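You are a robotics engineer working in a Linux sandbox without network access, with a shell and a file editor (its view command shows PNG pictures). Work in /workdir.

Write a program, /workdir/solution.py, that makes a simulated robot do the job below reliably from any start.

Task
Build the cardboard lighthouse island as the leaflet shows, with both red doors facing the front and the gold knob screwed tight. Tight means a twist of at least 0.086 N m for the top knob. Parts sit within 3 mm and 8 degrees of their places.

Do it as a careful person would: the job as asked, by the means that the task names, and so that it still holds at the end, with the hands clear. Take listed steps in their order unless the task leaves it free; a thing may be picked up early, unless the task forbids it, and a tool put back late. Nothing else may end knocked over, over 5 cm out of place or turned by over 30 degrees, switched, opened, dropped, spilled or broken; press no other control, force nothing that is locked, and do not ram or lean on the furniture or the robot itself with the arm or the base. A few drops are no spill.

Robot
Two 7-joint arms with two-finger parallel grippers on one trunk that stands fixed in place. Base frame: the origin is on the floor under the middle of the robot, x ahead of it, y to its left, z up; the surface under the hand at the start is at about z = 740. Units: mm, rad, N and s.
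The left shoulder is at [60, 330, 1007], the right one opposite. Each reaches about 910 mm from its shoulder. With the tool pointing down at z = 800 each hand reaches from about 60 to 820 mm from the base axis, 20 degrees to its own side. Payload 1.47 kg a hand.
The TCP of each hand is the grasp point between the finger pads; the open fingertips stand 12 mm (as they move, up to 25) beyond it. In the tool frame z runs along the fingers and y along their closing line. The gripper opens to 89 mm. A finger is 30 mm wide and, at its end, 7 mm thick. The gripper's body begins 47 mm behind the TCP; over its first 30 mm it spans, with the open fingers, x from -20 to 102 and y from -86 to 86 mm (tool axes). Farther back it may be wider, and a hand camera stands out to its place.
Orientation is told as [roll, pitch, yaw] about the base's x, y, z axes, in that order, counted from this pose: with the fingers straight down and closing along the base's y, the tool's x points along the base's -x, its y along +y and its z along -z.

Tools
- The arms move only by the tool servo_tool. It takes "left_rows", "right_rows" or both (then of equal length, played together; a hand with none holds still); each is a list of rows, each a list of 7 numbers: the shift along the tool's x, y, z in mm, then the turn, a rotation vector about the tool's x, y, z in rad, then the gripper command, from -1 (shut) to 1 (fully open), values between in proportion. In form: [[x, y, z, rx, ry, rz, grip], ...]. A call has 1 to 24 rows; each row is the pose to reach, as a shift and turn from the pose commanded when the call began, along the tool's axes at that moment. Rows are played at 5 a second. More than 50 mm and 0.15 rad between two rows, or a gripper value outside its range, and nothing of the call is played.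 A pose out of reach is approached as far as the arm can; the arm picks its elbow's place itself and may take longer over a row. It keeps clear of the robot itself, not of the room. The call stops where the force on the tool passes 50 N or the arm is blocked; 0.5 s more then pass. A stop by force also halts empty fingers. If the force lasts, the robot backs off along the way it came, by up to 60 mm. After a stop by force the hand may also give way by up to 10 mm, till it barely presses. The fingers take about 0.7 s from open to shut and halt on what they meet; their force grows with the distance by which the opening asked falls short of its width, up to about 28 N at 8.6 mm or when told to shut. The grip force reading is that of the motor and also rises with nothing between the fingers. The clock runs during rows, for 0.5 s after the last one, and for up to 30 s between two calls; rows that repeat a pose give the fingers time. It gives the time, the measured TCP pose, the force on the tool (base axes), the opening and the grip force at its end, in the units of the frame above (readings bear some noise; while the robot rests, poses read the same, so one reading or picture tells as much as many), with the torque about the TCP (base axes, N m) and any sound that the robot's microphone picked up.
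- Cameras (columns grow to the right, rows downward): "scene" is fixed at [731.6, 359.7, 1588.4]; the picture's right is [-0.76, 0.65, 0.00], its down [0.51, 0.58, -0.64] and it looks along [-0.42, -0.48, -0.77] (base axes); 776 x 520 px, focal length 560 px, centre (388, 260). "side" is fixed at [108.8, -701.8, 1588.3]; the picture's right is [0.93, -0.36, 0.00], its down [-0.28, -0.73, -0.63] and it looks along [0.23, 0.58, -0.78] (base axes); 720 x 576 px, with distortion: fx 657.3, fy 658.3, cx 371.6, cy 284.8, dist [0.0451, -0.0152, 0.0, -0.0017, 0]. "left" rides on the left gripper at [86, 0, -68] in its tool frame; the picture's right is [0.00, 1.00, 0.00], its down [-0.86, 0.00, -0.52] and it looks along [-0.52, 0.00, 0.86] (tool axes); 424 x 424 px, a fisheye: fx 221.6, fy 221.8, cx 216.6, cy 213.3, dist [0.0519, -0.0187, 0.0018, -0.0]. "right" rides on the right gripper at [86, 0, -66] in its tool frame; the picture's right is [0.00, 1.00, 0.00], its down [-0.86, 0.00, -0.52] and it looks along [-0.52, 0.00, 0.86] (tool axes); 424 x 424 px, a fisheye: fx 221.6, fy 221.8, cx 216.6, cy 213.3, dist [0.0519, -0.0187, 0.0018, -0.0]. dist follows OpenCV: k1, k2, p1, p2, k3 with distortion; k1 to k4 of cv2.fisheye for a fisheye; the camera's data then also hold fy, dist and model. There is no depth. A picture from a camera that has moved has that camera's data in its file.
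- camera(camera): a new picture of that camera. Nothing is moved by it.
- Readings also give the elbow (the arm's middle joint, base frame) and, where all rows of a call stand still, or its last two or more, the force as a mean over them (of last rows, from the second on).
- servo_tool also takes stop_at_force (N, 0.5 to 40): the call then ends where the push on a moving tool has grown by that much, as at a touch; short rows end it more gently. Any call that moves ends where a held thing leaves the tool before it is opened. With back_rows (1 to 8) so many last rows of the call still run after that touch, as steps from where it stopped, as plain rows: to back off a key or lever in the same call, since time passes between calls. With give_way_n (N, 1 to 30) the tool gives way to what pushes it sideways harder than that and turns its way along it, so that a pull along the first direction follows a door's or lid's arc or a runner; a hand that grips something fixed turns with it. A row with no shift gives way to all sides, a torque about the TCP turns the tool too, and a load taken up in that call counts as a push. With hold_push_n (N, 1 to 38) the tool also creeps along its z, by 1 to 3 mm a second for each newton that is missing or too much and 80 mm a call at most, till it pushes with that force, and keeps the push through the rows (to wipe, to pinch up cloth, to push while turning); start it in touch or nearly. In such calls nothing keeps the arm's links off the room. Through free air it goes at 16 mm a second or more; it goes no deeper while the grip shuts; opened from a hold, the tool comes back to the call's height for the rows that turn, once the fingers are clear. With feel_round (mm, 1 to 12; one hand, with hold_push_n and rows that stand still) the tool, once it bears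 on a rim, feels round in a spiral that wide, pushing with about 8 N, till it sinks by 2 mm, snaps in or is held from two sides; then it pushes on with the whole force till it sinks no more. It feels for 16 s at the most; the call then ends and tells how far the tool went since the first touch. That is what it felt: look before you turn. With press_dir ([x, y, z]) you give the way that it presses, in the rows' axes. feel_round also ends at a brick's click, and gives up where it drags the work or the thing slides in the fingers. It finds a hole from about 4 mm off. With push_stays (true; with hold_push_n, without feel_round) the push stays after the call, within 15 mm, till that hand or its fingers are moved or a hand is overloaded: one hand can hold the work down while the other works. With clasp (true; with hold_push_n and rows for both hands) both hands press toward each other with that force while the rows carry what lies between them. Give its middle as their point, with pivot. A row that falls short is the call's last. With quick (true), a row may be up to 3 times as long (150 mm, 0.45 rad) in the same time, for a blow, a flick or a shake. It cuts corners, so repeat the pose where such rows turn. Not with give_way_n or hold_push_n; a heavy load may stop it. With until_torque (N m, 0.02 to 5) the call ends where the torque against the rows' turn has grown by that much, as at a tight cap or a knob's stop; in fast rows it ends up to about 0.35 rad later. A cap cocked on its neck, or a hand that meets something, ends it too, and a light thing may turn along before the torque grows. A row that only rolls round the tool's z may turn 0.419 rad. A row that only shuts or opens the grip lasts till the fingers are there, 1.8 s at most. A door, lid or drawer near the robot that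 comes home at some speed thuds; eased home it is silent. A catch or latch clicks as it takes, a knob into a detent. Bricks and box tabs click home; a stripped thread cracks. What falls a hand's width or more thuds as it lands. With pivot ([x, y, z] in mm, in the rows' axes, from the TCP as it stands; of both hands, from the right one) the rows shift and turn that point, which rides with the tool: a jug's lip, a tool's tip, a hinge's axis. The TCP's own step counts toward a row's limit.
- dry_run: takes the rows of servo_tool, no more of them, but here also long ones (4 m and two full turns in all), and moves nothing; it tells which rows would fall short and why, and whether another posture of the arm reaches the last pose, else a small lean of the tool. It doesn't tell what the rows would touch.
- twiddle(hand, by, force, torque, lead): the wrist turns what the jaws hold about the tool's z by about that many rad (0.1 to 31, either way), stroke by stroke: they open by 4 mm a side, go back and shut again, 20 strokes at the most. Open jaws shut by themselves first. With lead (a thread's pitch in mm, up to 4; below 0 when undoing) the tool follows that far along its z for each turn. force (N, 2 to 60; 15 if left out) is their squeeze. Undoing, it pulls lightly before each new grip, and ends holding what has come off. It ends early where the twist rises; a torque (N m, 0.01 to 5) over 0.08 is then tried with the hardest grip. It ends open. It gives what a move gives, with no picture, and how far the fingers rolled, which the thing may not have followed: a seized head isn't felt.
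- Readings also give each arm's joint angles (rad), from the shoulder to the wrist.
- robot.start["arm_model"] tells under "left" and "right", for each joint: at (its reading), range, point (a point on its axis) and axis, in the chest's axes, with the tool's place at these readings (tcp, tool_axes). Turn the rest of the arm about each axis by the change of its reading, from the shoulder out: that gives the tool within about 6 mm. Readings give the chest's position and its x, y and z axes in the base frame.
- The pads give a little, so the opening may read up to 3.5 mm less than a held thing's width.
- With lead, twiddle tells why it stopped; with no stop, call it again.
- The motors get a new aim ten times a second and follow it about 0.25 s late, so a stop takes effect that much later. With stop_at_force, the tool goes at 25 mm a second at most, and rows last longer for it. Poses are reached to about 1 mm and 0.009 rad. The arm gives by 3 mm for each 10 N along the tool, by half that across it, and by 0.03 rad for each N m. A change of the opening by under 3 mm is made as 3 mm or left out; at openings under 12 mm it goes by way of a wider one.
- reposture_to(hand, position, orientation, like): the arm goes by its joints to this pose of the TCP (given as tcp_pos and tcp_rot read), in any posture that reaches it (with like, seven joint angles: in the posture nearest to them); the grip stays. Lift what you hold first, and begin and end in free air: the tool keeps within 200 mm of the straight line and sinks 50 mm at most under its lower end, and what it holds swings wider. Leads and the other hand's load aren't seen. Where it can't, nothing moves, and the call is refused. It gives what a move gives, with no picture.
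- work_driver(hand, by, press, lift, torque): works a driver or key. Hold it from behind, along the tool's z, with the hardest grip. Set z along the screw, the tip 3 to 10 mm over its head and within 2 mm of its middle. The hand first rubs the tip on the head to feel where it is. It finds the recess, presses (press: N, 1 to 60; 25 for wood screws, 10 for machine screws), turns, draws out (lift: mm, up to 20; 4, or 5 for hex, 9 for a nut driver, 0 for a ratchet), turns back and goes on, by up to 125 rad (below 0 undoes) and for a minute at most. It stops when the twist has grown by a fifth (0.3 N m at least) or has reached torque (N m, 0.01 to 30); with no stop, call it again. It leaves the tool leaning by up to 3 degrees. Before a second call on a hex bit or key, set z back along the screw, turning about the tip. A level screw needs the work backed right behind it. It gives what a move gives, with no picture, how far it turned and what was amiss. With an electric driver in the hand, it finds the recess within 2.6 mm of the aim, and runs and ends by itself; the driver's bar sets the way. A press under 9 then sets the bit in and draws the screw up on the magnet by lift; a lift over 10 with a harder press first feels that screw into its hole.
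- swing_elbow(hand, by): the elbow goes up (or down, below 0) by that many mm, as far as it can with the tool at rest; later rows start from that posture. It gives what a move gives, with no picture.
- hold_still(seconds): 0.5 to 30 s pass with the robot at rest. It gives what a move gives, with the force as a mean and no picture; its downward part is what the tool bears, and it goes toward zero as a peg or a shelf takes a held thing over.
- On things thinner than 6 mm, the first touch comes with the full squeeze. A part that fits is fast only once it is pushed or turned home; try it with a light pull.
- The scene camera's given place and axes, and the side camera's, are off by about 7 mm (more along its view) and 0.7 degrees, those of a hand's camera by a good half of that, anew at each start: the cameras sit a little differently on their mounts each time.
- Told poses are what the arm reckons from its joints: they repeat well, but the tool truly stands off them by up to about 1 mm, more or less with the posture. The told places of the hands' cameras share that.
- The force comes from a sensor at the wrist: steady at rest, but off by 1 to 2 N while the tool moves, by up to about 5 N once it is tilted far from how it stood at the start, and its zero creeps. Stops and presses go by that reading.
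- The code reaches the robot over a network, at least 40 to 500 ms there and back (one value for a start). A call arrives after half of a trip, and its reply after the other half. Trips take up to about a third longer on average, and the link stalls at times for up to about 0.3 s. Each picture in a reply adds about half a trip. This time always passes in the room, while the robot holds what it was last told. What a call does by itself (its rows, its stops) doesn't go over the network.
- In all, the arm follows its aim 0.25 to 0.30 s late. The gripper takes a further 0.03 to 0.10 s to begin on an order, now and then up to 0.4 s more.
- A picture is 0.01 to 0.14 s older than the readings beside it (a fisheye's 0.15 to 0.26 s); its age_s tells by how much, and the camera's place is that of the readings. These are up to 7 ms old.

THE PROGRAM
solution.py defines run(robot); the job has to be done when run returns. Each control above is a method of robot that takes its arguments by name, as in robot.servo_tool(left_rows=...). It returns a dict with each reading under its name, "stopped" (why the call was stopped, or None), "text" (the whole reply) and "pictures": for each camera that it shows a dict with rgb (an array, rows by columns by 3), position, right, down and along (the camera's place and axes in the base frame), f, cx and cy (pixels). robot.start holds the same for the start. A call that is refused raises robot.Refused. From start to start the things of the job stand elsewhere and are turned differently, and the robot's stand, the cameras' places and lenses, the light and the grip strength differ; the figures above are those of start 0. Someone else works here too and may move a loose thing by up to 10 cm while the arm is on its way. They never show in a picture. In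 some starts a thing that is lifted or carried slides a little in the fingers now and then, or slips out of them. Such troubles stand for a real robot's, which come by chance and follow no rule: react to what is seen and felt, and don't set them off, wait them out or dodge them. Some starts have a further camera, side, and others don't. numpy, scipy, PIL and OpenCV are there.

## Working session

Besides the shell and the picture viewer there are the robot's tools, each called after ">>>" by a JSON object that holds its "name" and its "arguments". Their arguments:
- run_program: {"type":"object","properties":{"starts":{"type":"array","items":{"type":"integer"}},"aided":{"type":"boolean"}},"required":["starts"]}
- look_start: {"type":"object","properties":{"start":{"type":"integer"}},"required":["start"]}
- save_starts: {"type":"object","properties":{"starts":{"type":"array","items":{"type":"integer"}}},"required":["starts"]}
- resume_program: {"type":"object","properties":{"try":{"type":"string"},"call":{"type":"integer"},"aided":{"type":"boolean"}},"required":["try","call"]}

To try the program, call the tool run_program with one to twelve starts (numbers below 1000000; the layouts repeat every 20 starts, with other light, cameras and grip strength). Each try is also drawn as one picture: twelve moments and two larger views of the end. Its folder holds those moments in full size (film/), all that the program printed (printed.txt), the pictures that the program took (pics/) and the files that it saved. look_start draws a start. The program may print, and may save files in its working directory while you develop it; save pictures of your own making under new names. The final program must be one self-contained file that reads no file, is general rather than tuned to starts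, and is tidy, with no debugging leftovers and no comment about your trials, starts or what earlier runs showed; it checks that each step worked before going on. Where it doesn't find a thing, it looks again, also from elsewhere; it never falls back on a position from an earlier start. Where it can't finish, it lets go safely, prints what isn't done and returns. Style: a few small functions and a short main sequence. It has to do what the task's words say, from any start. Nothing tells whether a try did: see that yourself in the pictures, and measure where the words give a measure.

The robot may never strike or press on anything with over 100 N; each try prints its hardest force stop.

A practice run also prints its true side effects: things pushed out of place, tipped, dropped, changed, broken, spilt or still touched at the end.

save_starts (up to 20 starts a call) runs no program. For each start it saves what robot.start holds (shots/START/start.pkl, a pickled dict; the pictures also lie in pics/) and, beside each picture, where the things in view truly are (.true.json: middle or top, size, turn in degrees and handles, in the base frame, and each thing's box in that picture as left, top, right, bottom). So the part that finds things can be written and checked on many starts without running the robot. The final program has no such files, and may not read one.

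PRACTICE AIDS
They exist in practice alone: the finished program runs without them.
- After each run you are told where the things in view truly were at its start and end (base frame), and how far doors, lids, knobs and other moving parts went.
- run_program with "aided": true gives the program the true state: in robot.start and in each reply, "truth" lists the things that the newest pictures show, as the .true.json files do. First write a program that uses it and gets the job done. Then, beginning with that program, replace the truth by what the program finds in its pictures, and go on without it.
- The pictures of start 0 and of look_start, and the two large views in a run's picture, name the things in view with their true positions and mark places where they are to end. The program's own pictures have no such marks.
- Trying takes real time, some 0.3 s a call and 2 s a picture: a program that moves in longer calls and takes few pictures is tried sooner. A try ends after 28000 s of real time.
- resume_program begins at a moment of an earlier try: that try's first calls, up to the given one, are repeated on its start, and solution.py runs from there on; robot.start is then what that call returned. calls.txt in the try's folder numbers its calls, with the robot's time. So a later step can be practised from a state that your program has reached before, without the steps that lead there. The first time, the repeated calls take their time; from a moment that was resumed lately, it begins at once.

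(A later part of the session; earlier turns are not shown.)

```bash
cd /workdir/dev && cat src/60_plan.py src/70_table.py
```

```text
# ---------------------------------------------------------------- room for the hand, and grasps

MARGINS, TIGHTNESS = (2, 4, 8, 14), np.array([3, 1.2, 0.3, 0])


class Room:
    """The heights of all that stands on the table, widened by each of the margins."""

    def __init__(self, board, bodies):
        cells = grid((-100, 1100), (-750, 750), 0, 2)
        heights = np.full(cells.shape[:2], board[2, 3] + TABLE, np.float32)
        for shape, pose in bodies:
            for solid in shape.solids:
                i, j = self.cells(apply(pose, solid.corners))
                window = np.s_[max(i.min() - 2, 0):i.max() + 3, max(j.min() - 2, 0):j.max() + 3]
                heights[window] = np.maximum(heights[window], solid.top(pose, cells[window], 1))
        discs = [cv2.getStructuringElement(cv2.MORPH_ELLIPSE, (margin + 1, margin + 1)) for margin in MARGINS]
        self.heights = np.dstack([cv2.dilate(heights, kernel) for kernel in discs])

    @staticmethod
    def cells(points):
        return np.clip((points[:, :2] + (101, 751)) // 2, 0, (599, 749)).astype(int).T

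    def rise(self, hand, tool, points):
        """For each margin, how far the tool has to rise for these points of it to be clear."""
        spare = np.where(points[:, 2] < -45, 8, 2)
        points = np.vstack([apply(tool, points) - spare[:, None] * (0, 0, 1), hand.wrist_points(tool)])
        return (self.heights[tuple(self.cells(points))] - points[:, 2:]).max(0)


@functools.lru_cache(None)
def grasps(name, by_stem):
    """(cost, the tool's pose in the part's frame, width) of each way to hold a part."""
    part, found = PARTS[name], []
    grips = [(0, 13, yaw, 6) for yaw in (0, 180)[:1 + (part.turns == 1)]] if by_stem else part.grips
    for bottom, top, yaw, width in grips:
        tip, band = fingertip(width), np.outer(np.linspace(bottom, top, 40), (0, 0, 1))
        for pitch, aside, deep in itertools.product(range(-120, 121, 15), (0, -9, 9), np.arange(-2, 8, 1.5)):
            grasp = (frame(band.mean(0), (0, 0, yaw * DEG)) @ DOWN @ frame(turn=(0, pitch * DEG, 0))
                     @ frame((aside, 0, deep - tip)))
            x, _, z = apply(inv(grasp), band).T
            held = np.mean((abs(x) < 14) & (z < tip)) * (top - bottom)
            awkward = 1.5 * (grasp[2, 0] < 0) + 3 * abs(grasp[2, 2] - 0.45) if by_stem else 0
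            if held > 3.5:
                found.append((0.2 * max(12 - held, 0) - 0.01 * held + 0.04 * abs(aside) + awkward, grasp, width))
    return found


def lean_cost(tools):
    lean = np.arccos(np.clip(-tools[..., 2, 2], -1, 1))
    return np.where(lean < 63 * DEG, 0.7 * (lean / (30 * DEG)) ** 2, np.inf)


def best_pose(hand, room, tools, width, may_rise, headroom):
    """(cost, tool) of the best among the tool's poses. It may stop short by may_rise and needs headroom above."""
    best, points = (np.inf, None), hand_points(round(width), round(width + GAP))
    for cost, tool in zip(lean_cost(tools), tools):
        if cost < best[0] and abs(hand.wound(tool) - np.pi) < 152 * DEG and hand.overreach(up(headroom) @ tool) < 0:
            rise = room.rise(hand, tool, points).clip(0)
            cost += np.where(rise <= may_rise, TIGHTNESS + 0.025 * rise, np.inf).min()
            cost += 0.03 * abs(hand.wound(tool) - np.pi)
            cost += sum(norm((tool - bad)[:2, 3]) < 30 and norm(turn_of(inv(bad) @ tool)) < 0.4 for bad in hand.shunned)
            if cost < best[0]:
                best = cost, tool
    return best


def alike(name, pose):
    """The poses in which a part looks the same as in this one."""
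    count = 1 if PARTS[name].door else PARTS[name].turns
    return np.array([pose @ spin(2 * np.pi * i / count) for i in range(count)])


def seat_limits(step):
    """How far above its place a part may be left to slide down its peg, and the headroom needed."""
    return max(step.caught - 12, 0), step.stroke + 35


class Plan:
    """A hand's best grasp to take a part from a source pose and to set it at a step's seat; one may be left out."""

    def __init__(self, hand, room, step, source=None, seat=None, by_stem=False):
        ends = [(alike(step.name, pose), *limits) for pose, limits in ((source, (0, 60)), (seat, seat_limits(step)))
                if pose is not None]
        options = [(cost, cost + sum(lean_cost(end[0] @ grasp).min() for end in ends), grasp, width)
                   for cost, grasp, width in grasps(step.name, by_stem)]
        self.hand, self.by_stem, self.cost, self.take = hand, by_stem, 12, None
        for cost, bound, grasp, width in sorted(options, key=lambda option: option[1]):
            if bound >= self.cost:
                break
            tools = []
            for poses, may_rise, headroom in ends:
                if cost < self.cost:
                    more, tool = best_pose(hand, room, poses @ grasp, width, may_rise, headroom)
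                    cost, tools = cost + more, tools + [tool]
            points = apply(grasp, hand_points(round(width + 3)))
            if cost < self.cost and all(solid.depth(points).max() < 0 for solid in PARTS[step.name].solids):
                self.cost, self.grasp, self.width, self.take = cost, grasp, width, tools[0]

    def __bool__(self):
        return self.take is not None


def hands_apart(giver_pose, giver_width, taker_pose, taker_width):
    """Whether the taker's way in and the giver's way out are clear of each other."""
    solids = fingers(round(giver_width + GAP)) + [PALM] + BEHIND_PALM
    points = hand_points(round(taker_width + GAP))
    margins = np.where(points[:, 2] < -45, 12, 2.5)
    between = [inv(giver_pose @ up(-out)) @ taker_pose @ up(-back) for out, back in ((0, 0), (0, 25), (20, 0))]
    return all((solid.depth(apply(T, points)) < -margins).all() for T in between for solid in solids)


def plan_meeting(giver, taker, plan, place):
    """The giver's pose that offers its load at a place, and the taker's grasp on it there."""
    options = []
    for lean, yaw in itertools.product((30, 45, 60, 72), range(0, 360, 30)):
        offer = frame(turn=(-giver.side * lean * DEG, 0, 0)) @ tool_at((0, 0, 0), yaw * DEG)
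        offer[:3, 3] = place - apply(offer, giver.load.middle)
        for pose in alike(giver.load.name, offer @ giver.load.pose):
            take = pose @ plan.grasp
            twists = np.array([giver.wound(offer), taker.wound(take)]) - np.pi
            if take[1, 2] * taker.side < -0.3 and take[2, 2] < -0.4 and max(abs(twists)) < 100 * DEG:
                options.append(((lean * DEG) ** 2 + norm(split_lean(take)[1]) ** 2 + 0.3 * twists @ twists, offer, take))
    for _, offer, take in sorted(options, key=lambda option: option[0]):
        if hands_apart(offer, giver.width, take, plan.width):
            return offer, inv(offer @ giver.load.pose) @ take
    raise Trouble(f'the {giver.load.name} cannot be passed to the other hand')


# ---------------------------------------------------------------- what is on the table

COLUMN = Shape([disc(150, 700, 1100)])
SEARCHES = (12, sorted({part.colour for part in PARTS.values()}), 0.45), (38, ['fir'], 0.45), (38, ['cream'], 0.15)


def retried(action, tries):
    for number in range(tries - 1):
        try:
            return action(number)
        except Trouble as trouble:
            print(f'Trying again: {trouble}.')
    return action(tries - 1)


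class Table:
    """What is known of the base, the built and the loose parts, and the ways of the hands among them.

    site is the board's pose at the beginning; the base may slide away from it, the things round it stay."""

    def __init__(self, robot):
        self.hands = [Hand(robot, 'left'), Hand(robot, 'right')]
        self.steps, self.model = leaflet_steps(), BASE
        self.site, self.board, self.loose = None, None, []

    @property
    def screens(self):
        return [(self.model, self.board), (HOLDER, self.site), (LEAFLET, self.site)]

    def floor(self, points):
        """The height of the table, mat, sea or island under the points."""
        tops = [MAT.solids[0].top(self.site, points)] + [solid.top(self.board, points) for solid in BASE.solids[:2]]
        return np.max(tops, 0).clip(self.site[2, 3] + TABLE)

    def room(self, without=None):
        loose = [(thing.part, thing.pose) for thing in self.loose if thing is not without]
        columns = [(COLUMN, frame(hand.shoulder * (1, 1, 0))) for hand in self.hands]
        return Room(self.site, [(MAT, self.site)] + self.screens + loose + columns)

    def other(self, hand):
        return self.hands[hand is self.hands[0]]

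    def nearer_hand(self, point):
        return min(self.hands, key=lambda hand: norm(hand.shoulder - point))

    def park(self, hand):
        if not hand.is_at(hand.rest):
            clear = hand.within_reach(up(max(self.site[2, 3] + 270 - hand.pose[2, 3], 0)) @ hand.pose)
            if not hand.go(clear, hand.rest):
                hand.reposture(hand.rest)

    def travel(self, hand, goal):
        """Takes a hand and its load over all that is in the way to a goal."""
        self.park(self.other(hand))
        hand.goal = goal
        points = hand_points(round(hand.opening), round(max(hand.asked, hand.opening)))
        if hand.load:
            points = np.vstack([points, apply(hand.load.pose, hand.load.part.points)])
        room, poses = self.room(), [hand.pose] + hand.path(hand.pose, goal, 35)
        floor = self.site[2, 3] + 40
        heights = [pose[2, 3] + max(room.rise(hand, pose, points)[-1] + 10, floor - apply(pose, points)[:, 2].min(), 0)
                   for pose in poses]
        heights = ndimage.maximum_filter1d(heights, 3)
        heights = np.minimum(np.maximum.accumulate(heights), np.maximum.accumulate(heights[::-1])[::-1])
        hand.move(*[hand.within_reach(up(z - pose[2, 3]) @ pose) for pose, z in zip(poses, heights)], goal)

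    def look_from(self, hand, tool):
        self.travel(hand, hand.within_reach(tool))
        return hand.look()

    def peek(self, hand, point, yaw, height=60):
        """Looks down at a point from as near as is clear, with the camera on the side that the yaw gives."""
        wound = np.clip(hand.wound(tool_at(point, yaw)), 30 * DEG, 330 * DEG)
        tool = hand.within_reach(hand.upright_at(point + (0, 0, height), wound))
        rise = self.room().rise(hand, tool, hand_points(round(hand.asked)))[-1]
        return self.look_from(hand, up(max(rise + 15, 0)) @ tool)

    def see_board(self, view, near, screens=()):
        """The board's pose as this view shows it, exact near a given point; follows the base if it has slid."""
        for doubt, reaches in (1, (4, 3, 2, 1.5, 1.5)), (6, (16, 12, 8, 6, 4, 3, 2, 1.5, 1.5)):
            sigma = [1.5 * doubt, 1.5 * doubt, 1, 0.003, 0.003, 0.006 * doubt]
            board, support = fit_pose([view], self.model, self.board, sigma, reaches, screens, frame(near))
            shift = apply(board @ inv(self.board), near) - near
            print(f'      board {support.mean():.2f} n {len(support)}', shift, turn_of(board @ inv(self.board)) * 1000)  #LOG
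            if support.mean() > 0.5:
                turn = spin(yaw_of(board @ inv(self.board)))
                self.board = frame(near + shift * (1, 1, 0)) @ turn @ frame(-near) @ self.board
                return up(shift[2]) @ self.board
        raise BaseMoved('the base is no longer where it was')

    def find_base(self):
        """Looks for the base from high up."""
        for x, y in itertools.product((400, 520), (-100, 100, -300, 300)):
            hand = self.nearer_hand(np.array([x, y, 1000]))
            if self.site is not None:
                self.park(hand)
            self.other(hand).move(self.other(hand).rest)
            hand.move(hand.within_reach(hand.upright_at((x, y, 1090), np.pi / 4)))
            view = hand.look()
            board = spot_base(view)
            if board is not None:
                return fit_pose([view], self.model, board, [8, 8, 0, 0, 0, 0.03], (8, 6, 4, 3, 2))[0]
        raise Trouble('the base is nowhere to be seen')

    def is_taken(self, point, things):
        """Whether a point belongs to one of the things or to what is built."""
        on_board = apply(inv(self.board), [point])
        return (any(thing.covers(point, 3) for thing in things)
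                or any(solid.depth(on_board)[0] > 0 for solid in self.model.solids))

    def notice(self, views, xs, ys):
        """Brings the loose parts up to date within an area of the site."""
        xs, ys, screens = np.clip(xs, -212, 280), np.clip(ys, -500, 500), self.screens
        wanted, seen, elsewhere, fits = [step.name for step in self.steps], [], [], []
        for thing in self.loose:
            x, y, _ = apply(inv(self.site), thing.middle)
            near = best_views(views, apply(thing.pose, thing.part.body), screens)
            if near and xs[0] < x < xs[1] and ys[0] < y < ys[1]:
                height, tilt = (0.5, 0.02) if thing.part.stem or tilt_of(thing.pose) > 0.1 else (0.02, 0.002)
                again = refit(thing, near, screens, [2, 2, height, tilt, tilt, 0.05], (4, 3, 2, 1.5))
                print(f'      again {thing.name} {thing.match:.2f}>{again.match:.2f}', again.middle - thing.middle)  #LOG
                (seen if again.match > max(0.7 * thing.match, GOOD_MATCH) else fits).append(again)
            else:
                elsewhere.append(thing)
        for height, colours, quorum in SEARCHES:
            missing = [name for name in sorted(set(wanted)) if PARTS[name].height >= height
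                       and wanted.count(name) > sum(thing.name == name for thing in seen)]
            colours = [colour for colour in colours if any(PARTS[name].colour == colour for name in missing)]
            plane = apply(self.site, grid(xs, ys, 0, 3))
            plane[..., 2] = self.floor(plane) + height
            for colour, spot in spots(views, screens, self.site, plane, colours, quorum):
                if not any(thing.covers(spot) for thing in seen + elsewhere):
                    names = [name for name in missing if PARTS[name].colour == colour]
                    fits += identify(views, screens, self.floor, spot, names)
        for thing in sorted(fits, key=lambda thing: -thing.evidence):
            free = wanted.count(thing.name) > sum(other.name == thing.name for other in seen)
            if thing.match > GOOD_MATCH and free and not self.is_taken(thing.middle, seen + elsewhere):
                seen.append(thing)
                if thing.part.door:
                    thing.pose = thing.pose @ spin(door_turn(thing, views, screens) or 0)
                print(f'      new {thing.name} {thing.match:.2f}', thing.middle, round(tilt_of(thing.pose) / DEG))  #LOG
        self.loose = seen + elsewhere

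    def begin(self):
        """Finds the board, fits the cameras' mounts to it and lists the loose parts."""
        start = [View(hand.robot.start['pictures'][hand.name], hand.pose, hand.mount, OPEN) for hand in self.hands]
        boards, views = [pose for pose in map(spot_base, start) if pose is not None], {}
        for hand in self.hands:
            hand.go(hand.within_reach(up(max(1080 - hand.pose[2, 3], 0)) @ hand.pose))
            hand.reposture(hand.rest)
        boards = boards or [self.find_base()]
        for hand in self.hands[::-1]:
            self.other(hand).move(self.other(hand).rest)
            board, views[hand] = retried(lambda n: hand.calibrate(hand.viewpoints(boards[-1], n)), 3)
            boards.append(board)
        board = np.mean(boards[-2:], 0)
        self.site = frame(board[:3, 3] - (0, 0, np.clip(board[2, 3] - MAT_GUESS, -1.5, 1.5)), (0, 0, yaw_of(board)))
        self.board = self.site
        for hand in self.hands:
            hand.mount = fit_mount(views[hand], hand.mount, self.board, 0)[0]
        self.notice(sum(views.values(), []), (-300, 300), (-500, 500))

    def look_around(self, point):
        hand = self.nearer_hand(point)
        views = [self.peek(hand, point, hand.yaw_for(point, wound * DEG), 170) for wound in (70, 180, 290)]
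        self.notice(views, *np.add.outer(apply(inv(self.site), point)[:2], (-170, 170)))

    def find(self, name, attempt):
        """The best match of a loose part; the hands look over the table if there is none."""
        for hand in [*self.hands, None]:
            known = [thing for thing in self.loose if thing.name == name]
            if known:
                return max(known, key=lambda thing: thing.match)
            if hand:
                hand.asked = OPEN
                views = [self.look_from(hand, tool) for tool in hand.viewpoints(self.board, attempt + 1)]
                self.notice(views, (-300, 300), sorted((-130 * hand.side, 500 * hand.side)))
        raise Trouble(f'the {name} is nowhere to be seen')

    def confirm(self, thing, views):
        """The thing as close views show it; if it is gone, the surroundings are searched."""
        self.notice(views, *np.add.outer(apply(inv(self.site), thing.middle)[:2], (-90, 90)))
        for other in self.loose:
            if other.name == thing.name and norm(other.middle - thing.middle) < 8:
                return other
        self.look_around(thing.middle)
        raise Trouble(f'the {thing.name} is no longer where it was')
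```

```bash
cd /workdir/dev && cat src/80_job.py rec.py build.py; python3 build.py
```

```text
# ---------------------------------------------------------------- taking parts


def face_door(table, thing):
    """The thing with its frame turned to its door, which is looked at from near."""
    hand = table.nearer_hand(thing.middle)
    for more in 0, np.pi, np.pi / 2, -np.pi / 2:
        view = table.peek(hand, thing.middle, yaw_of(thing.pose) + more)
        thing = table.confirm(thing, [view])
        door = door_turn(thing, [view], table.screens)
        if door is not None:
            thing.pose = thing.pose @ spin(door)
            return thing
    raise Trouble(f'no door is seen on the {thing.name}')


def choose_plan(table, step, thing, hands):
    """A plan that leads straight to the part's place, or else one that takes it by its stem to pass it on."""
    room = table.room(without=thing)
    plans = [Plan(hand, room, step, thing.pose, table.board @ step.place) for hand in hands]
    if not any(plans) and thing.part.stem:
        plans = [Plan(hand, room, step, thing.pose, by_stem=True) for hand in hands]
    return min(filter(None, plans), default=None,
               key=lambda plan: plan.cost + 0.006 * norm(plan.hand.shoulder - thing.middle))


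def grip(table, plan, thing):
    """Closes the fingers on a thing and lifts it a little."""
    hand, closing = plan.hand, plan.take[:3, 1]
    outward = unit((0, 0, 1) - closing[2] * closing)
    clearance = max(apply(thing.pose, thing.part.corners)[:, 2].max() + 33 - plan.take[2, 3], 15)
    hand.asked = plan.width + GAP
    table.travel(hand, frame(outward * clearance) @ plan.take)
    if not hand.go(plan.take, step=8, stop_at_force=5) and not hand.is_at(plan.take):
        raise Trouble(f'the fingers met something beside the {thing.name}')
    if not hand.close_on(plan.width):
        raise Trouble(f'the fingers did not close on the {thing.name}')
    hand.load = Thing(thing.name, inv(hand.pose) @ plan.take @ inv(plan.grasp))
    hand.load.pose[1, 3] = inv(plan.grasp)[1, 3]
    table.loose.remove(thing)
    hand.move(frame(outward * 24) @ hand.pose, step=8)
    hand.check_load()


def see_load(hand):
    """Looks at what the hand holds and follows it if it has slid in the fingers; returns the view.

    A picture tells little about the distance, so the load is hardly moved along the line of sight."""
    def fitted(across, pitch, sigma, reaches):
        pivot = view.tool @ facing @ frame((across, 0, 0), (0, pitch, 0))
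        pose, support = fit_pose([view], load.part, pivot @ inv(facing) @ load.pose, sigma, reaches, (), pivot)
        moved = inv(view.tool) @ pose @ inv(load.pose)
        doubt = 0.004 * norm(apply(moved, load.middle) - load.middle) + 0.3 * norm(turn_of(moved))
        return support.mean() - doubt, moved

    view, load = hand.look(), hand.load
    hand.check_load()
    sight = load.middle - hand.mount[:3, 3]
    facing = frame(load.middle, (0, np.arctan2(sight[0], sight[2]), 0))
    fits = [fitted(0, 0, [1, 1, 0.03, 0.005, 0.01, 0.005], (4, 3, 2, 1.5, 1.5))]
    for across, pitch in itertools.product((-8, -4, 0, 4, 8), (-0.2, 0, 0.2)) if fits[0][0] < 0.65 else ():
        merit, moved = fitted(across, pitch, [2, 1, 0.2, 0.01, 0.06, 0.01], (6, 4, 3, 2, 1.5))
        fits.append((merit - 0.06, moved))
    merit, moved = max(fits, key=lambda found: found[0])
    print(f'      held {fits[0][0]:.2f}/{merit:.2f}', np.r_[apply(moved, load.middle) - load.middle, turn_of(moved) / DEG].round(1), hand.opening)  #LOG
    load.pose = moved @ load.pose
    return view


def hand_over(table, step, giver):
    """Passes a part that is held by its stem to the other hand, which takes it from its top."""
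    taker, name = table.other(giver), step.name
    plan = Plan(taker, table.room(), step, seat=table.board @ step.place)
    if not plan:
        raise Trouble(f'the {taker.name} hand cannot set the {name}')
    offer, grasp = plan_meeting(giver, taker, plan, np.array([330, 0, table.site[2, 3] + 320]))
    table.travel(giver, offer)
    see_load(giver)
    offered = Thing(name, giver.pose @ giver.load.pose)
    taker.asked = plan.width + GAP + 6
    taker.move(offered.pose @ grasp @ up(-60))
    views, sigma = [taker.look()], np.array([4, 4, 4, 0.02, 0.02, 0.02])
    offered = refit(fit_silhouette(offered, views, sigma), views, [(Shape(fingers(6)), giver.pose)], sigma / 4, (3, 2, 1.5))
    print(f'      offered {offered.match:.2f}', offered.middle - apply(giver.pose, giver.load.middle), [round(norm(split_lean(t)[1]) / DEG) for t in (offer, taker.pose)], round(giver.wound(offer) / DEG), round(taker.wound(taker.pose) / DEG))  #LOG
    taken = taker.go(offered.pose @ grasp, step=8, stop_at_force=4) and taker.close_on(plan.width)
    if taken:
        taker.load = Thing(name, inv(grasp))
    leaving = giver if taken else taker
    leaving.let_go()
    leaving.move(leaving.pose @ up(-70), step=15)
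    table.park(leaving)
    if not taken:
        raise Trouble(f'the {name} could not be passed on')


def look_closely(table, step, thing):
    """The thing as the hand that is to take it sees it, from where it will come and, if it is slim, from the side."""
    plan = choose_plan(table, step, thing, table.hands)
    hand = plan.hand if plan else table.nearer_hand(thing.middle)
    yaws = [split_lean(plan.take)[0] if plan else 0]
    if thing.part.stem:
        yaws.insert(0, yaws[0] + np.pi / 2 * hand.side * np.sign(np.pi - hand.wound(tool_at(thing.middle, yaws[0]))))
    hand.asked = min(plan.width + GAP, OPEN) if plan and not thing.part.stem else OPEN
    return table.confirm(thing, [table.peek(hand, thing.middle, yaw) for yaw in yaws]), [hand]


def take(table, step, attempt):
    """Finds a step's part and gets it into a hand that can set it."""
    thing = table.find(step.name, attempt)
    thing, hands = (face_door(table, thing), table.hands) if thing.part.door else look_closely(table, step, thing)
    plan = choose_plan(table, step, thing, hands)
    if not plan:
        raise Trouble(f'no grasp reaches the {step.name}')
    hand = plan.hand  #LOG
    print(f'   plan {hand.name} cost {plan.cost:.1f} match {thing.match:.2f} lean', round(norm(split_lean(plan.take)[1]) / DEG), 'wound', round(hand.wound(plan.take) / DEG), inv(plan.grasp)[:3, 3].round(), thing.middle.round(1), 'tilt', round(tilt_of(thing.pose) / DEG))  #LOG
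    grip(table, plan, thing)
    if plan.by_stem:
        hand_over(table, step, plan.hand)


# ---------------------------------------------------------------- setting parts

NEAR_MISSES = np.vstack([np.zeros((2, 3)), ring(1.1, 0, count=5), ring(2.3, 0, count=8)])


def aim(table, step, hand, place, stuck=False):
    """Looks at the load and the base; returns the tool's pose with the load at a place on the board.

    A load that is stuck lies where the line of sight to it meets the peg's axis, or else the peg's top."""
    view, load = see_load(hand), hand.load
    pose = view.tool @ load.pose
    board = table.see_board(view, apply(table.board @ place, (0, 0, step.meets)), [(load.part, pose)])
    if stuck:
        miss, sight = (board @ place - pose)[:3, 3], (pose - view.camera)[:3, 3] / (pose - view.camera)[2, 3]
        rise = miss[:2] @ sight[:2] / (sight[:2] @ sight[:2] + 0.1)
        rise = rise if rise - miss[2] < step.caught else miss[2] + step.meets
        print(f'      stuck at {-miss[2]:.1f} > {rise - miss[2]:.1f} meets {step.meets:.1f}', (sight * rise - miss)[:2])  #LOG
        load.pose = inv(view.tool) @ frame(sight * np.clip(rise, -7, 7)) @ pose
    seated = board @ place @ inv(load.pose)
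    hand.mount = up(0.4 * (board - table.board)[2, 3]) @ hand.mount
    return seated


def line_up(table, step, hand):
    """Carries the load over its place; returns that place on the board and the tool's pose for it."""
    may_rise, headroom = seat_limits(step)
    for _ in range(3):
        tools = alike(step.name, table.board @ step.place) @ inv(hand.load.pose)
        tool = best_pose(hand, table.room(), tools, hand.width, may_rise + 3, headroom)[1]
        if tool is None:
            raise Trouble(f'the {step.name} cannot be set as it is held')
        place = inv(table.board) @ tool @ hand.load.pose
        table.travel(hand, up(step.stroke + 20) @ tool)
        seated = aim(table, step, hand, place)
        if norm((seated - tool)[:3, 3]) < 5 and norm(turn_of(seated @ inv(tool))) < 4 * DEG:
            return place, seated
    raise Trouble(f'the {step.name} keeps sliding in the fingers')


def lower(step, hand, seated, lowest, force, firmly):
    """Lowers the load, slowly where it meets its peg or hole, till it is down or stuck."""
    for _ in range(4):
        heights = [(hand.pose - seated)[2, 3]]
        while heights[-1] > lowest:
            heights.append(max(heights[-1] - (1.2 if -4 < heights[-1] - step.meets < 10 else 4), lowest))
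        if hand.play([up(z) @ seated for z in heights + heights[-1:]], stop_at_force=force - 1) or not firmly:
            break
        touched = hand.pose[2, 3]
        hand.press_down(force)
        if hand.pose[2, 3] > touched - 1.2:
            break
    print(f'      push left {(hand.pose - seated)[2, 3]:.1f} lowest {lowest:.1f} meets {step.meets:.1f}', (hand.pose - seated)[:2, 3], hand.reply[hand.name + '_ft_force'])  #LOG
    hand.check_load()


def push_on(table, step, hand):
    """Sets the load as far down as the hand has room, trying round about if it catches, and lets go."""
    place, seated = line_up(table, step, hand)
    points = hand_points(round(hand.width), round(hand.width + GAP))
    lowest = max(table.room().rise(hand, seated, points)[0], step.rests - 1)
    hand.move(up(step.stroke + 8) @ seated, step=8)
    for number, miss in enumerate(NEAR_MISSES):
        on = (hand.pose - seated)[2, 3] < step.caught
        lower(step, hand, seated if on else frame(miss) @ seated, lowest, min(4 + number / 2, 7), number > 0)
        if (hand.pose - seated)[2, 3] > lowest + 2.5:
            seated = aim(table, step, hand, place, stuck=True)
        if (hand.pose - seated)[2, 3] < lowest + 3.2:
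            hand.let_go()
            return hand.rise(50)
        if (hand.pose - seated)[2, 3] > step.caught:
            hand.move(up(3) @ hand.pose)
    raise Trouble(f"the {step.name} doesn't go on")


def is_seated(table, step, hand, yaws):
    """Whether the part sits at its place, as seen from where the hand is (None) or with one of the yaws."""
    part = PARTS[step.name]
    for yaw in yaws:
        seat = table.board @ step.place
        view = hand.look() if yaw is None else table.peek(hand, apply(seat, (0, 0, part.height)), yaw)
        seat = table.see_board(view, seat[:3, 3], [(part, seat)]) @ step.place @ up(step.rests / 2)
        seen = refit(Thing(step.name, seat), [view], table.screens, [0.7, 0.7, 3, 0.02, 0.02, 0.05], (6, 4, 3, 2, 1.5))
        miss = inv(seat) @ seen.pose
        door = door_turn(seen, [view], table.screens) if part.door else 0
        print(f'      seated {seen.match:.2f}', miss[:3, 3], turn_of(miss) / DEG, door and door / DEG)  #LOG
        if seen.match > (0.22 if step.name == 'fir tree' else 0.45) and norm(miss[:3, 3]) < 4.5 + step.rests / 2 and door is not None:
            if abs(yaw_of(miss) + door) < 6 * DEG or not part.door:
                return True
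            table.loose.append(seen)
            return False
    return False


def tighten(table, step):
    """Screws the knob down with the fingers, centring them anew every two turns."""
    hand, rolled = table.nearer_hand(apply(table.board, step.place[:3, 3])), 0
    hand.width, hand.asked = 24.5, 24.5 + GAP
    view = table.peek(hand, apply(table.board @ step.place, (0, 0, 15)), hand.yaw_for(table.board[:3, 3], np.pi))
    for _ in range(7):
        seat = table.see_board(view, apply(table.board, step.place[:3, 3])) @ step.place
        hand.go(tool_at(apply(seat, (0, 0, 34)), split_lean(hand.pose)[0]), step=8, stop_at_force=6)
        hand.reply = hand.robot.twiddle(hand=hand.name, by=12, torque=0.13, lead=1)
        stopped, rolled = hand.reply['stopped'], rolled + hand.reply['fingers rolled']
        hand.let_go()
        view = hand.look()
        seen = refit(Thing(step.name, seat @ up(2)), [view], [], [0.7, 0.7, 3, 0.01, 0.01, 0], (6, 4, 3, 2, 1.5))
        gap = (seen.pose - seat)[2, 3]
        print(f'      twiddle {rolled:.1f} gap {gap:.1f} match {seen.match:.2f}', stopped, (hand.pose - seat)[:3, 3])  #LOG
        if stopped and 'torque asked' in stopped and (gap < 3 or rolled > 30):
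            return hand.rise(50)
        if stopped:
            raise Trouble(f'the knob stopped early ({stopped})')
    raise Trouble("the knob doesn't get tight")


# ---------------------------------------------------------------- the job


def set_down(table, hand):
    """Stands the load on the nearest free spot of the mat."""
    room, load = table.room(), hand.load
    places = apply(table.site, grid((-150, 60), (-300, 301), 0, 25).reshape(-1, 3))
    crowding = [room.heights[tuple(room.cells(place + grid((-30, 31), (-30, 31), 0, 10).reshape(-1, 3)))][:, -1].mean()
                + 0.003 * norm(place - hand.rest[:3, 3]) for place in places]
    place = places[np.argmin(crowding)]
    tools = np.array([frame(place, (0, 0, yaw * DEG)) @ inv(load.pose) for yaw in range(0, 360, 15)])
    tool = best_pose(hand, room, tools, hand.width, 3, 60)[1]
    tool = hand.upright_at(place + (0, 0, 40), np.pi) if tool is None else tool
    table.travel(hand, up(40) @ tool)
    hand.go(up(-20) @ tool, step=2, stop_at_force=3)
    table.loose.append(Thing(load.name, hand.pose @ load.pose, 0.5))
    hand.let_go()
    hand.rise(50)


def clear_hands(table, keep_load):
    """Gets the hands free and out of the way."""
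    for hand in table.hands:
        if hand.load and not hand.holds:
            hand.load = None
        if hand.holds and not hand.load:
            hand.set_fingers(hand.opening + GAP)
        table.park(hand)
    for hand in table.hands:
        if hand.load and not keep_load:
            set_down(table, hand)
            table.park(hand)


def recover(table, trouble, attempt):
    for hand in table.hands:
        hand.shunned += [hand.goal] if hand.goal is not None else []
        hand.goal = None
    clear_hands(table, keep_load=attempt % 2 == 1)
    if isinstance(trouble, BaseMoved):
        table.board = table.find_base()


def set_part(table, step, attempt):
    """Gets a step's part to its place, going on from however the last attempt ended."""
    if not any(hand.load for hand in table.hands):
        hand = table.nearer_hand(apply(table.board, step.place[:3, 3]))
        if attempt and is_seated(table, step, hand, [attempt - 1]):
            return
        take(table, step, attempt)
    hand = next(hand for hand in table.hands if hand.load)
    push_on(table, step, hand)
    yaw = split_lean(hand.pose)[0]
    if not is_seated(table, step, hand, [None, 0, yaw + np.pi / 2, yaw - np.pi / 2]):
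        raise Trouble(f'the {step.name} is not at its place')


def build(table, step):
    """Does one step of the leaflet, trying again as long as that makes sense."""
    print('==', step.name, table.hands[0].robot.n, round(max(h.reply['time_s'] for h in table.hands)))  #LOG
    last = None
    for hand in table.hands:
        hand.goal, hand.shunned = None, []
    for attempt in range(9):
        try:
            if attempt:
                recover(table, last, attempt)
            set_part(table, step, attempt)
            if step.name == 'gold knob':
                tighten(table, step)
            table.model = table.model.joined(PARTS[step.name], step.place)
            return
        except Trouble as trouble:
            print(f'Trouble with the {step.name}: {trouble}.')
            last = trouble
    raise last


def run(robot):
    table = Table(robot)
    try:
        table.begin()
    except Trouble as trouble:
        return print(f'Nothing is built: {trouble}.')
    finish(table)


def finish(table):
    try:
        while table.steps:
            save_state(table, len(table.steps))  #LOG
            build(table, table.steps[0])
            table.steps.pop(0)
        print('The lighthouse island is built.')
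    except Trouble:
        print('Stopping. Not done:', ', '.join(step.name for step in table.steps))
    try:
        clear_hands(table, keep_load=False)
    except Trouble as trouble:
        print(f'The hands are not clear: {trouble}.')


# ---- dev recorder
import pickle as _pk, time as _tm, traceback as _tb
np.set_printoptions(precision=2, suppress=True, linewidth=170)
class _Rec:
    def __init__(s, r):
        s._r = r; s.start = r.start; s.Refused = r.Refused; s.n = 0; s.f = open('rec.pkl', 'wb'); _pk.dump(('start', {}, r.start), s.f)
    def __getattr__(s, k):
        def call(**kw):
            try: rep = getattr(s._r, k)(**kw)
            except s.Refused as e:
                _pk.dump((k, kw, 'REFUSED ' + str(e)), s.f); s.f.flush(); raise
            s.n += 1; _pk.dump((k, kw, rep), s.f); s.f.flush(); return rep
        return call
_run = run
def run(robot):
    _run(_Rec(robot))
import types as _ty, sys as _sy
_m = _ty.ModuleType('sol'); _m.__dict__.update(globals()); _sy.modules['sol'] = _m
Step.__new__.__defaults__ = (0, 0)
for _c in (Table, Hand, Thing, Part, Shape, Solid, Plan, View, Step): _c.__module__ = 'sol'
def load_state(robot, path):
    n, table, more = _pk.load(open('/workdir/runs/' + path, 'rb')); robot.n = n
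    for h in table.hands: h.robot = robot
    for t in table.loose + [m for m in more if isinstance(m, Thing)]: t.part = PARTS[t.name]
    table.steps = leaflet_steps()[-len(table.steps):]
    return (table, *more)
def save_state(table, tag, *more):
    robot = table.hands[0].robot
    for h in table.hands: h.robot = None
    open('states.txt', 'a').write(f'{tag} {robot.n}\n')
    _pk.dump((robot.n, table, more), open(f'state_{tag}.pkl', 'wb'))
    for h in table.hands: h.robot = robot
import builtins as _bi
def print(*a, **k):
    with open('log.txt', 'a') as f: _bi.print(*a, file=f)
    if not str(a[0]).startswith((' ', '==', 'left', 'right')): _bi.print(*a)
#!/usr/bin/env python3
# build.py [extra.py ...] : dev build (with recorder and LOG lines); build.py final : clean build
import glob,sys,re,os
os.chdir('/workdir/dev')
src=''.join(open(f).read() for f in sorted(glob.glob('src/*.py')))
open('sol.py','w').write(src)
if sys.argv[1:]==['final']:
    src=''.join(l for l in src.splitlines(True) if not l.rstrip().endswith('#LOG'))
else:
    src+=''.join('\n\n'+open(f).read() for f in sys.argv[1:])+open('rec.py').read()
open('../solution.py','w').write(src); compile(src,'solution.py','exec'); print(len(src.splitlines()),'lines')
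1540 lines
```

>>> {"name": "run_program", "arguments": {"starts": [21,24,25,30,31,32]}}

```text
start 21: the program ran to its end; ended at 692 s after 265 calls; force stops 0; side effects: none; picture: runs/024_start21/film.png
truly, at the start (base frame, mm): tower foot middle [555.0, 90.0, 759.0], turned -20.0 degrees; large white drum middle [633.0, 227.0, 757.0], turned 21.0 degrees; large red drum middle [479.0, -328.0, 757.0], turned -77.0 degrees; middle white drum middle [663.0, -317.0, 757.0], turned 89.0 degrees; middle red drum middle [455.0, 95.0, 757.0], turned 35.0 degrees; small white drum middle [560.0, 221.0, 757.0], turned -16.0 degrees; small red drum middle [473.0, -473.0, 754.0], turned 3.0 degrees; gallery disc middle [449.0, 185.0, 755.0], turned 135.0 degrees; lantern drum middle [445.0, -419.0, 759.0], turned 167.0 degrees; tower roof middle [640.0, 85.0, 757.0], turned -90.0 degrees; cottage middle [546.0, -320.0, 761.0], turned 7.0 degrees; cottage roof middle [611.0, -445.0, 757.0], turned 94.0 degrees; chimney pot middle [758.0, 154.0, 757.0], turned -58.0 degrees; chimney pot middle [450.0, -213.0, 757.0], turned -2.0 degrees; fir tree middle [794.0, -354.0, 777.0], turned 5.0 degrees; fir tree middle [799.0, -430.0, 777.0], turned -163.0 degrees
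truly, at the end (base frame, mm): tower foot middle [645.0, -42.0, 791.0], turned -97.0 degrees; large white drum middle [633.0, 227.0, 757.0], turned 21.0 degrees; large red drum middle [479.0, -328.0, 757.0], turned -77.0 degrees; middle white drum middle [663.0, -317.0, 757.0], turned 89.0 degrees; middle red drum middle [455.0, 95.0, 757.0], turned 35.0 degrees; small white drum middle [560.0, 221.0, 757.0], turned -16.0 degrees; small red drum middle [473.0, -473.0, 754.0], turned 3.0 degrees; gallery disc middle [449.0, 185.0, 755.0], turned 135.0 degrees; lantern drum middle [445.0, -419.0, 759.0], turned 167.0 degrees; tower roof middle [640.0, 85.0, 757.0], turned -90.0 degrees; cottage middle [546.0, -320.0, 761.0], turned 7.0 degrees; cottage roof middle [611.0, -445.0, 757.0], turned 94.0 degrees; chimney pot middle [758.0, 154.0, 757.0], turned -58.0 degrees; chimney pot middle [450.0, -213.0, 757.0], turned -2.0 degrees; fir tree middle [794.0, -354.0, 777.0], turned 5.0 degrees; fir tree middle [799.0, -430.0, 777.0], turned -163.0 degrees
Trouble with the tower foot: the tower foot is no longer where it was.
Trouble with the tower foot: the left hand didn't arrive (out of reach).
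Trouble with the tower foot: the tower foot is nowhere to be seen.
Trouble with the tower foot: the right hand didn't arrive (out of reach).
Trouble with the tower foot: the tower foot is nowhere to be seen.
Trouble with the tower foot: the tower foot is nowhere to be seen.
Trouble with the tower foot: the left hand didn't arrive (out of reach).
Trouble with the tower foot: the left hand didn't arrive (out of reach).
Trouble with the tower foot: the left hand didn't arrive (out of reach).
Stopping. Not done: tower foot, large white drum, large red drum, middle white drum, middle red drum, small white drum, small red drum, gallery disc, lantern drum, tower roof, gold knob, buoy, boat, cottage, sail, cottage roof, fir tree, fir tree, chimney pot, chimney pot

start 24: the program ran to its end; ended at 384 s after 157 calls; force stops 0; side effects: none; picture: runs/024_start24/film.png
truly, at the start (base frame, mm): tower foot middle [467.0, 208.0, 759.0], turned 162.0 degrees; large white drum middle [512.0, 314.0, 757.0], turned 74.0 degrees; large red drum middle [353.0, -166.0, 757.0], turned -58.0 degrees; middle white drum middle [373.0, -68.0, 757.0], turned -85.0 degrees; middle red drum middle [378.0, 154.0, 757.0], turned 119.0 degrees; small white drum middle [662.0, 265.0, 757.0], turned -7.0 degrees; small red drum middle [325.0, -375.0, 753.0], turned 34.0 degrees; gallery disc middle [388.0, 311.0, 755.0], turned -17.0 degrees; lantern drum middle [436.0, -298.0, 759.0], turned 84.0 degrees; tower roof middle [540.0, 185.0, 757.0], turned -90.0 degrees; cottage middle [455.0, -227.0, 761.0], turned 2.0 degrees; cottage roof middle [565.0, -261.0, 757.0], turned 178.0 degrees; chimney pot middle [593.0, 324.0, 757.0], turned -6.0 degrees; chimney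 pot middle [640.0, -78.0, 757.0], turned 121.0 degrees; fir tree middle [699.0, -246.0, 777.0], turned -168.0 degrees; fir tree middle [717.0, -341.0, 777.0], turned -7.0 degrees
truly, at the end (base frame, mm): tower foot middle [546.0, 57.0, 791.0], turned -90.0 degrees; large white drum middle [512.0, 314.0, 757.0], turned 74.0 degrees; large red drum middle [353.0, -166.0, 757.0], turned -58.0 degrees; middle white drum middle [373.0, -68.0, 757.0], turned -85.0 degrees; middle red drum middle [378.0, 154.0, 757.0], turned 119.0 degrees; small white drum middle [662.0, 265.0, 757.0], turned -7.0 degrees; small red drum middle [325.0, -375.0, 753.0], turned 34.0 degrees; gallery disc middle [388.0, 311.0, 755.0], turned -17.0 degrees; lantern drum middle [436.0, -298.0, 759.0], turned 84.0 degrees; tower roof middle [540.0, 185.0, 757.0], turned -90.0 degrees; cottage middle [455.0, -227.0, 761.0], turned 2.0 degrees; cottage roof middle [565.0, -261.0, 757.0], turned 178.0 degrees; chimney pot middle [593.0, 324.0, 757.0], turned -6.0 degrees; chimney pot middle [640.0, -78.0, 757.0], turned 121.0 degrees; fir tree middle [699.0, -246.0, 777.0], turned -168.0 degrees; fir tree middle [717.0, -341.0, 777.0], turned -7.0 degrees
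Trouble with the tower foot: the tower foot is not at its place.
Trouble with the tower foot: the left hand didn't arrive (out of reach).
Trouble with the tower foot: the left hand didn't arrive (out of reach).
Trouble with the tower foot: the left hand didn't arrive (out of reach).
Trouble with the tower foot: the left hand didn't arrive (out of reach).
Trouble with the tower foot: the left hand didn't arrive (out of reach).
Trouble with the tower foot: the left hand didn't arrive (out of reach).
Trouble with the tower foot: the left hand didn't arrive (out of reach).
Trouble with the tower foot: the left hand didn't arrive (out of reach).
Stopping. Not done: tower foot, large white drum, large red drum, middle white drum, middle red drum, small white drum, small red drum, gallery disc, lantern drum, tower roof, gold knob, buoy, boat, cottage, sail, cottage roof, fir tree, fir tree, chimney pot, chimney pot

start 25: the program ran to its end; ended at 558 s after 233 calls; force stops 0; side effects: none; picture: runs/024_start25/film.png
truly, at the start (base frame, mm): tower foot middle [327.0, 69.0, 759.0], turned -162.0 degrees; large white drum middle [452.0, 211.0, 757.0], turned 93.0 degrees; large red drum middle [245.0, -280.0, 757.0], turned 100.0 degrees; middle white drum middle [439.0, -318.0, 757.0], turned 94.0 degrees; middle red drum middle [250.0, 72.0, 757.0], turned 21.0 degrees; small white drum middle [377.0, 199.0, 757.0], turned -22.0 degrees; small red drum middle [441.0, -460.0, 757.0], turned -180.0 degrees; gallery disc middle [248.0, 177.0, 755.0], turned 64.0 degrees; lantern drum middle [215.0, -404.0, 759.0], turned -64.0 degrees; tower roof middle [440.0, 85.0, 757.0], turned -90.0 degrees; cottage middle [327.0, -301.0, 761.0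], turned 69.0 degrees; cottage roof middle [440.0, -395.0, 757.0], turned -75.0 degrees; chimney pot middle [465.0, 130.0, 757.0], turned 64.0 degrees; chimney pot middle [277.0, -221.0, 757.0], turned 93.0 degrees; fir tree middle [220.0, -211.0, 777.0], turned 28.0 degrees; fir tree middle [337.0, -522.0, 756.0], turned -81.0 degrees
truly, at the end (base frame, mm): tower foot middle [446.0, -43.0, 791.0], turned -91.0 degrees; large white drum middle [452.0, 211.0, 757.0], turned 93.0 degrees; large red drum middle [245.0, -280.0, 757.0], turned 100.0 degrees; middle white drum middle [439.0, -318.0, 757.0], turned 94.0 degrees; middle red drum middle [250.0, 72.0, 757.0], turned 21.0 degrees; small white drum middle [377.0, 199.0, 757.0], turned -22.0 degrees; small red drum middle [441.0, -460.0, 757.0], turned -180.0 degrees; gallery disc middle [248.0, 177.0, 755.0], turned 64.0 degrees; lantern drum middle [215.0, -404.0, 759.0], turned -64.0 degrees; tower roof middle [440.0, 85.0, 757.0], turned -90.0 degrees; cottage middle [327.0, -301.0, 761.0], turned 69.0 degrees; cottage roof middle [440.0, -395.0, 757.0], turned -75.0 degrees; chimney pot middle [465.0, 130.0, 757.0], turned 64.0 degrees; chimney pot middle [277.0, -221.0, 757.0], turned 93.0 degrees; fir tree middle [220.0, -211.0, 777.0], turned 28.0 degrees; fir tree middle [337.0, -522.0, 756.0], turned -81.0 degrees
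Trouble with the tower foot: the tower foot is not at its place.
Trouble with the tower foot: the tower foot is nowhere to be seen.
Trouble with the tower foot: no door is seen on the tower foot.
Trouble with the tower foot: no door is seen on the tower foot.
Trouble with the tower foot: no door is seen on the tower foot.
Trouble with the tower foot: no door is seen on the tower foot.
Trouble with the tower foot: no door is seen on the tower foot.
Trouble with the tower foot: no door is seen on the tower foot.
Trouble with the tower foot: no door is seen on the tower foot.
Stopping. Not done: tower foot, large white drum, large red drum, middle white drum, middle red drum, small white drum, small red drum, gallery disc, lantern drum, tower roof, gold knob, buoy, boat, cottage, sail, cottage roof, fir tree, fir tree, chimney pot, chimney pot

start 30: the program ran to its end; ended at 976 s after 402 calls; force stops 0; side effects: none; picture: runs/024_start30/film.png
truly, at the start (base frame, mm): tower foot middle [344.0, 215.0, 759.0], turned 40.0 degrees; large white drum middle [366.0, 88.0, 757.0], turned 79.0 degrees; large red drum middle [232.0, -287.0, 757.0], turned -110.0 degrees; middle white drum middle [439.0, -295.0, 757.0], turned -90.0 degrees; middle red drum middle [271.0, 117.0, 757.0], turned 0.0 degrees; small white drum middle [252.0, 36.0, 757.0], turned 151.0 degrees; small red drum middle [255.0, -381.0, 757.0], turned -63.0 degrees; gallery disc middle [249.0, 210.0, 755.0], turned -116.0 degrees; lantern drum middle [288.0, -443.0, 759.0], turned 166.0 degrees; tower roof middle [440.0, 85.0, 757.0], turned -90.0 degrees; cottage middle [367.0, -299.0, 761.0], turned -23.0 degrees; cottage roof middle [424.0, -459.0, 757.0],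 turned 101.0 degrees; chimney pot middle [539.0, 148.0, 757.0], turned 104.0 degrees; chimney pot middle [264.0, -225.0, 757.0], turned -24.0 degrees; fir tree middle [477.0, -290.0, 767.0], turned -59.0 degrees; fir tree middle [587.0, -381.0, 777.0], turned -93.0 degrees
truly, at the end (base frame, mm): tower foot middle [445.0, -43.0, 791.0], turned -90.0 degrees; large white drum middle [366.0, 88.0, 757.0], turned 79.0 degrees; large red drum middle [232.0, -287.0, 757.0], turned -110.0 degrees; middle white drum middle [439.0, -295.0, 757.0], turned -90.0 degrees; middle red drum middle [271.0, 117.0, 757.0], turned 0.0 degrees; small white drum middle [252.0, 36.0, 757.0], turned 151.0 degrees; small red drum middle [255.0, -381.0, 757.0], turned -63.0 degrees; gallery disc middle [249.0, 210.0, 755.0], turned -116.0 degrees; lantern drum middle [288.0, -443.0, 759.0], turned 166.0 degrees; tower roof middle [440.0, 85.0, 757.0], turned -90.0 degrees; cottage middle [367.0, -299.0, 761.0], turned -23.0 degrees; cottage roof middle [424.0, -459.0, 757.0], turned 101.0 degrees; chimney pot middle [539.0, 148.0, 757.0], turned 104.0 degrees; chimney pot middle [264.0, -225.0, 757.0], turned -24.0 degrees; fir tree middle [477.0, -290.0, 767.0], turned -59.0 degrees; fir tree middle [587.0, -381.0, 777.0], turned -93.0 degrees
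Trouble with the tower foot: the tower foot is not at its place.
Trouble with the tower foot: the tower foot is nowhere to be seen.
Trouble with the tower foot: the tower foot is nowhere to be seen.
Trouble with the tower foot: the tower foot is nowhere to be seen.
Trouble with the tower foot: the tower foot is nowhere to be seen.
Trouble with the tower foot: the tower foot is nowhere to be seen.
Trouble with the tower foot: the tower foot is nowhere to be seen.
Trouble with the tower foot: the tower foot is nowhere to be seen.
Trouble with the tower foot: the tower foot is nowhere to be seen.
Stopping. Not done: tower foot, large white drum, large red drum, middle white drum, middle red drum, small white drum, small red drum, gallery disc, lantern drum, tower roof, gold knob, buoy, boat, cottage, sail, cottage roof, fir tree, fir tree, chimney pot, chimney pot

start 31: the program ran to its end; ended at 1134 s after 391 calls; force stops 0; side effects: none; picture: runs/024_start31/film.png
truly, at the start (base frame, mm): tower foot middle [418.0, 287.0, 759.0], turned -99.0 degrees; large white drum middle [490.0, 335.0, 757.0], turned -90.0 degrees; large red drum middle [279.0, -180.0, 757.0], turned -57.0 degrees; middle white drum middle [490.0, -145.0, 757.0], turned -90.0 degrees; middle red drum middle [315.0, 225.0, 757.0], turned 90.0 degrees; small white drum middle [422.0, 367.0, 757.0], turned -13.0 degrees; small red drum middle [380.0, -221.0, 757.0], turned -138.0 degrees; gallery disc middle [328.0, 347.0, 755.0], turned 135.0 degrees; lantern drum middle [409.0, -328.0, 755.0], turned 32.0 degrees; tower roof middle [551.0, 226.0, 757.0], turned 77.0 degrees; cottage middle [405.0, -150.0, 761.0], turned -110.0 degrees; cottage roof middle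 [290.0, -323.0, 755.0], turned -105.0 degrees; chimney pot middle [593.0, 141.0, 757.0], turned -81.0 degrees; chimney pot middle [350.0, -52.0, 757.0], turned -86.0 degrees; fir tree middle [584.0, -34.0, 765.0], turned 14.0 degrees; fir tree middle [529.0, -371.0, 756.0], turned -5.0 degrees
truly, at the end (base frame, mm): tower foot middle [495.0, 107.0, 791.0], turned -85.0 degrees; large white drum middle [490.0, 335.0, 757.0], turned -90.0 degrees; large red drum middle [279.0, -180.0, 757.0], turned -57.0 degrees; middle white drum middle [490.0, -145.0, 757.0], turned -90.0 degrees; middle red drum middle [315.0, 225.0, 757.0], turned 90.0 degrees; small white drum middle [422.0, 367.0, 757.0], turned -13.0 degrees; small red drum middle [380.0, -221.0, 757.0], turned -138.0 degrees; gallery disc middle [328.0, 347.0, 755.0], turned 135.0 degrees; lantern drum middle [409.0, -328.0, 755.0], turned 32.0 degrees; tower roof middle [551.0, 226.0, 757.0], turned 77.0 degrees; cottage middle [405.0, -150.0, 761.0], turned -110.0 degrees; cottage roof middle [290.0, -323.0, 755.0], turned -105.0 degrees; chimney pot middle [593.0, 141.0, 757.0], turned -81.0 degrees; chimney pot middle [350.0, -52.0, 757.0], turned -86.0 degrees; fir tree middle [584.0, -34.0, 765.0], turned 14.0 degrees; fir tree middle [529.0, -371.0, 756.0], turned -5.0 degrees
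Trouble with the tower foot: the tower foot is not at its place.
Trouble with the tower foot: the tower foot is nowhere to be seen.
Trouble with the tower foot: the tower foot is nowhere to be seen.
Trouble with the tower foot: the tower foot is nowhere to be seen.
Trouble with the tower foot: the tower foot is nowhere to be seen.
Trouble with the tower foot: the tower foot is nowhere to be seen.
Trouble with the tower foot: the tower foot is nowhere to be seen.
Trouble with the tower foot: the tower foot is nowhere to be seen.
Trouble with the tower foot: the tower foot is nowhere to be seen.
Stopping. Not done: tower foot, large white drum, large red drum, middle white drum, middle red drum, small white drum, small red drum, gallery disc, lantern drum, tower roof, gold knob, buoy, boat, cottage, sail, cottage roof, fir tree, fir tree, chimney pot, chimney pot

start 32: the program ran to its end; ended at 1110 s after 456 calls; force stops 0; side effects: none; picture: runs/024_start32/film.png
truly, at the start (base frame, mm): tower foot middle [547.0, 51.0, 759.0], turned -94.0 degrees; large white drum middle [540.0, 135.0, 757.0], turned -90.0 degrees; large red drum middle [383.0, -317.0, 757.0], turned -14.0 degrees; middle white drum middle [565.0, -326.0, 757.0], turned -4.0 degrees; middle red drum middle [368.0, 70.0, 757.0], turned -148.0 degrees; small white drum middle [632.0, 115.0, 757.0], turned -38.0 degrees; small red drum middle [485.0, -522.0, 754.0], turned 78.0 degrees; gallery disc middle [364.0, 169.0, 755.0], turned 7.0 degrees; lantern drum middle [324.0, -411.0, 759.0], turned -156.0 degrees; tower roof middle [470.0, 141.0, 757.0], turned -60.0 degrees; cottage middle [482.0, -335.0, 761.0], turned 67.0 degrees; cottage roof middle [482.0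, -440.0, 757.0], turned -178.0 degrees; chimney pot middle [599.0, 187.0, 757.0], turned -7.0 degrees; chimney pot middle [352.0, -232.0, 757.0], turned 54.0 degrees; fir tree middle [555.0, -376.0, 765.0], turned -57.0 degrees; fir tree middle [367.0, -497.0, 777.0], turned -163.0 degrees
truly, at the end (base frame, mm): tower foot middle [546.0, -89.0, 791.0], turned -90.0 degrees; large white drum middle [546.0, -89.0, 809.0], turned -133.0 degrees; large red drum middle [546.0, -88.0, 825.0], turned 74.0 degrees; middle white drum middle [546.0, -88.0, 841.0], turned -32.0 degrees; middle red drum middle [546.0, -89.0, 857.0], turned -151.0 degrees; small white drum middle [546.0, -89.0, 873.0], turned -69.0 degrees; small red drum middle [546.0, -88.0, 889.0], turned -132.0 degrees; gallery disc middle [546.0, -88.0, 903.0], turned -5.0 degrees; lantern drum middle [546.0, -89.0, 919.0], turned -122.0 degrees; tower roof middle [546.0, -89.0, 937.0], turned -78.0 degrees; cottage middle [568.0, -186.0, 793.0], turned -91.0 degrees; cottage roof middle [568.0, -187.0, 813.0], turned 90.0 degrees; chimney pot middle [568.0, -171.0, 829.0], turned 19.0 degrees; chimney pot middle [568.0, -202.0, 829.0], turned 94.0 degrees; fir tree middle [490.0, -132.0, 797.0], turned 87.0 degrees; fir tree middle [510.0, -186.0, 797.0], turned -116.0 degrees
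Trouble with the tower foot: the left hand didn't arrive (out of reach).
Trouble with the boat: the left hand didn't arrive (out of reach).
Trouble with the chimney pot: the right hand didn't arrive (out of reach).
Trouble with the chimney pot: the right hand didn't arrive (out of reach).
The lighthouse island is built.
```

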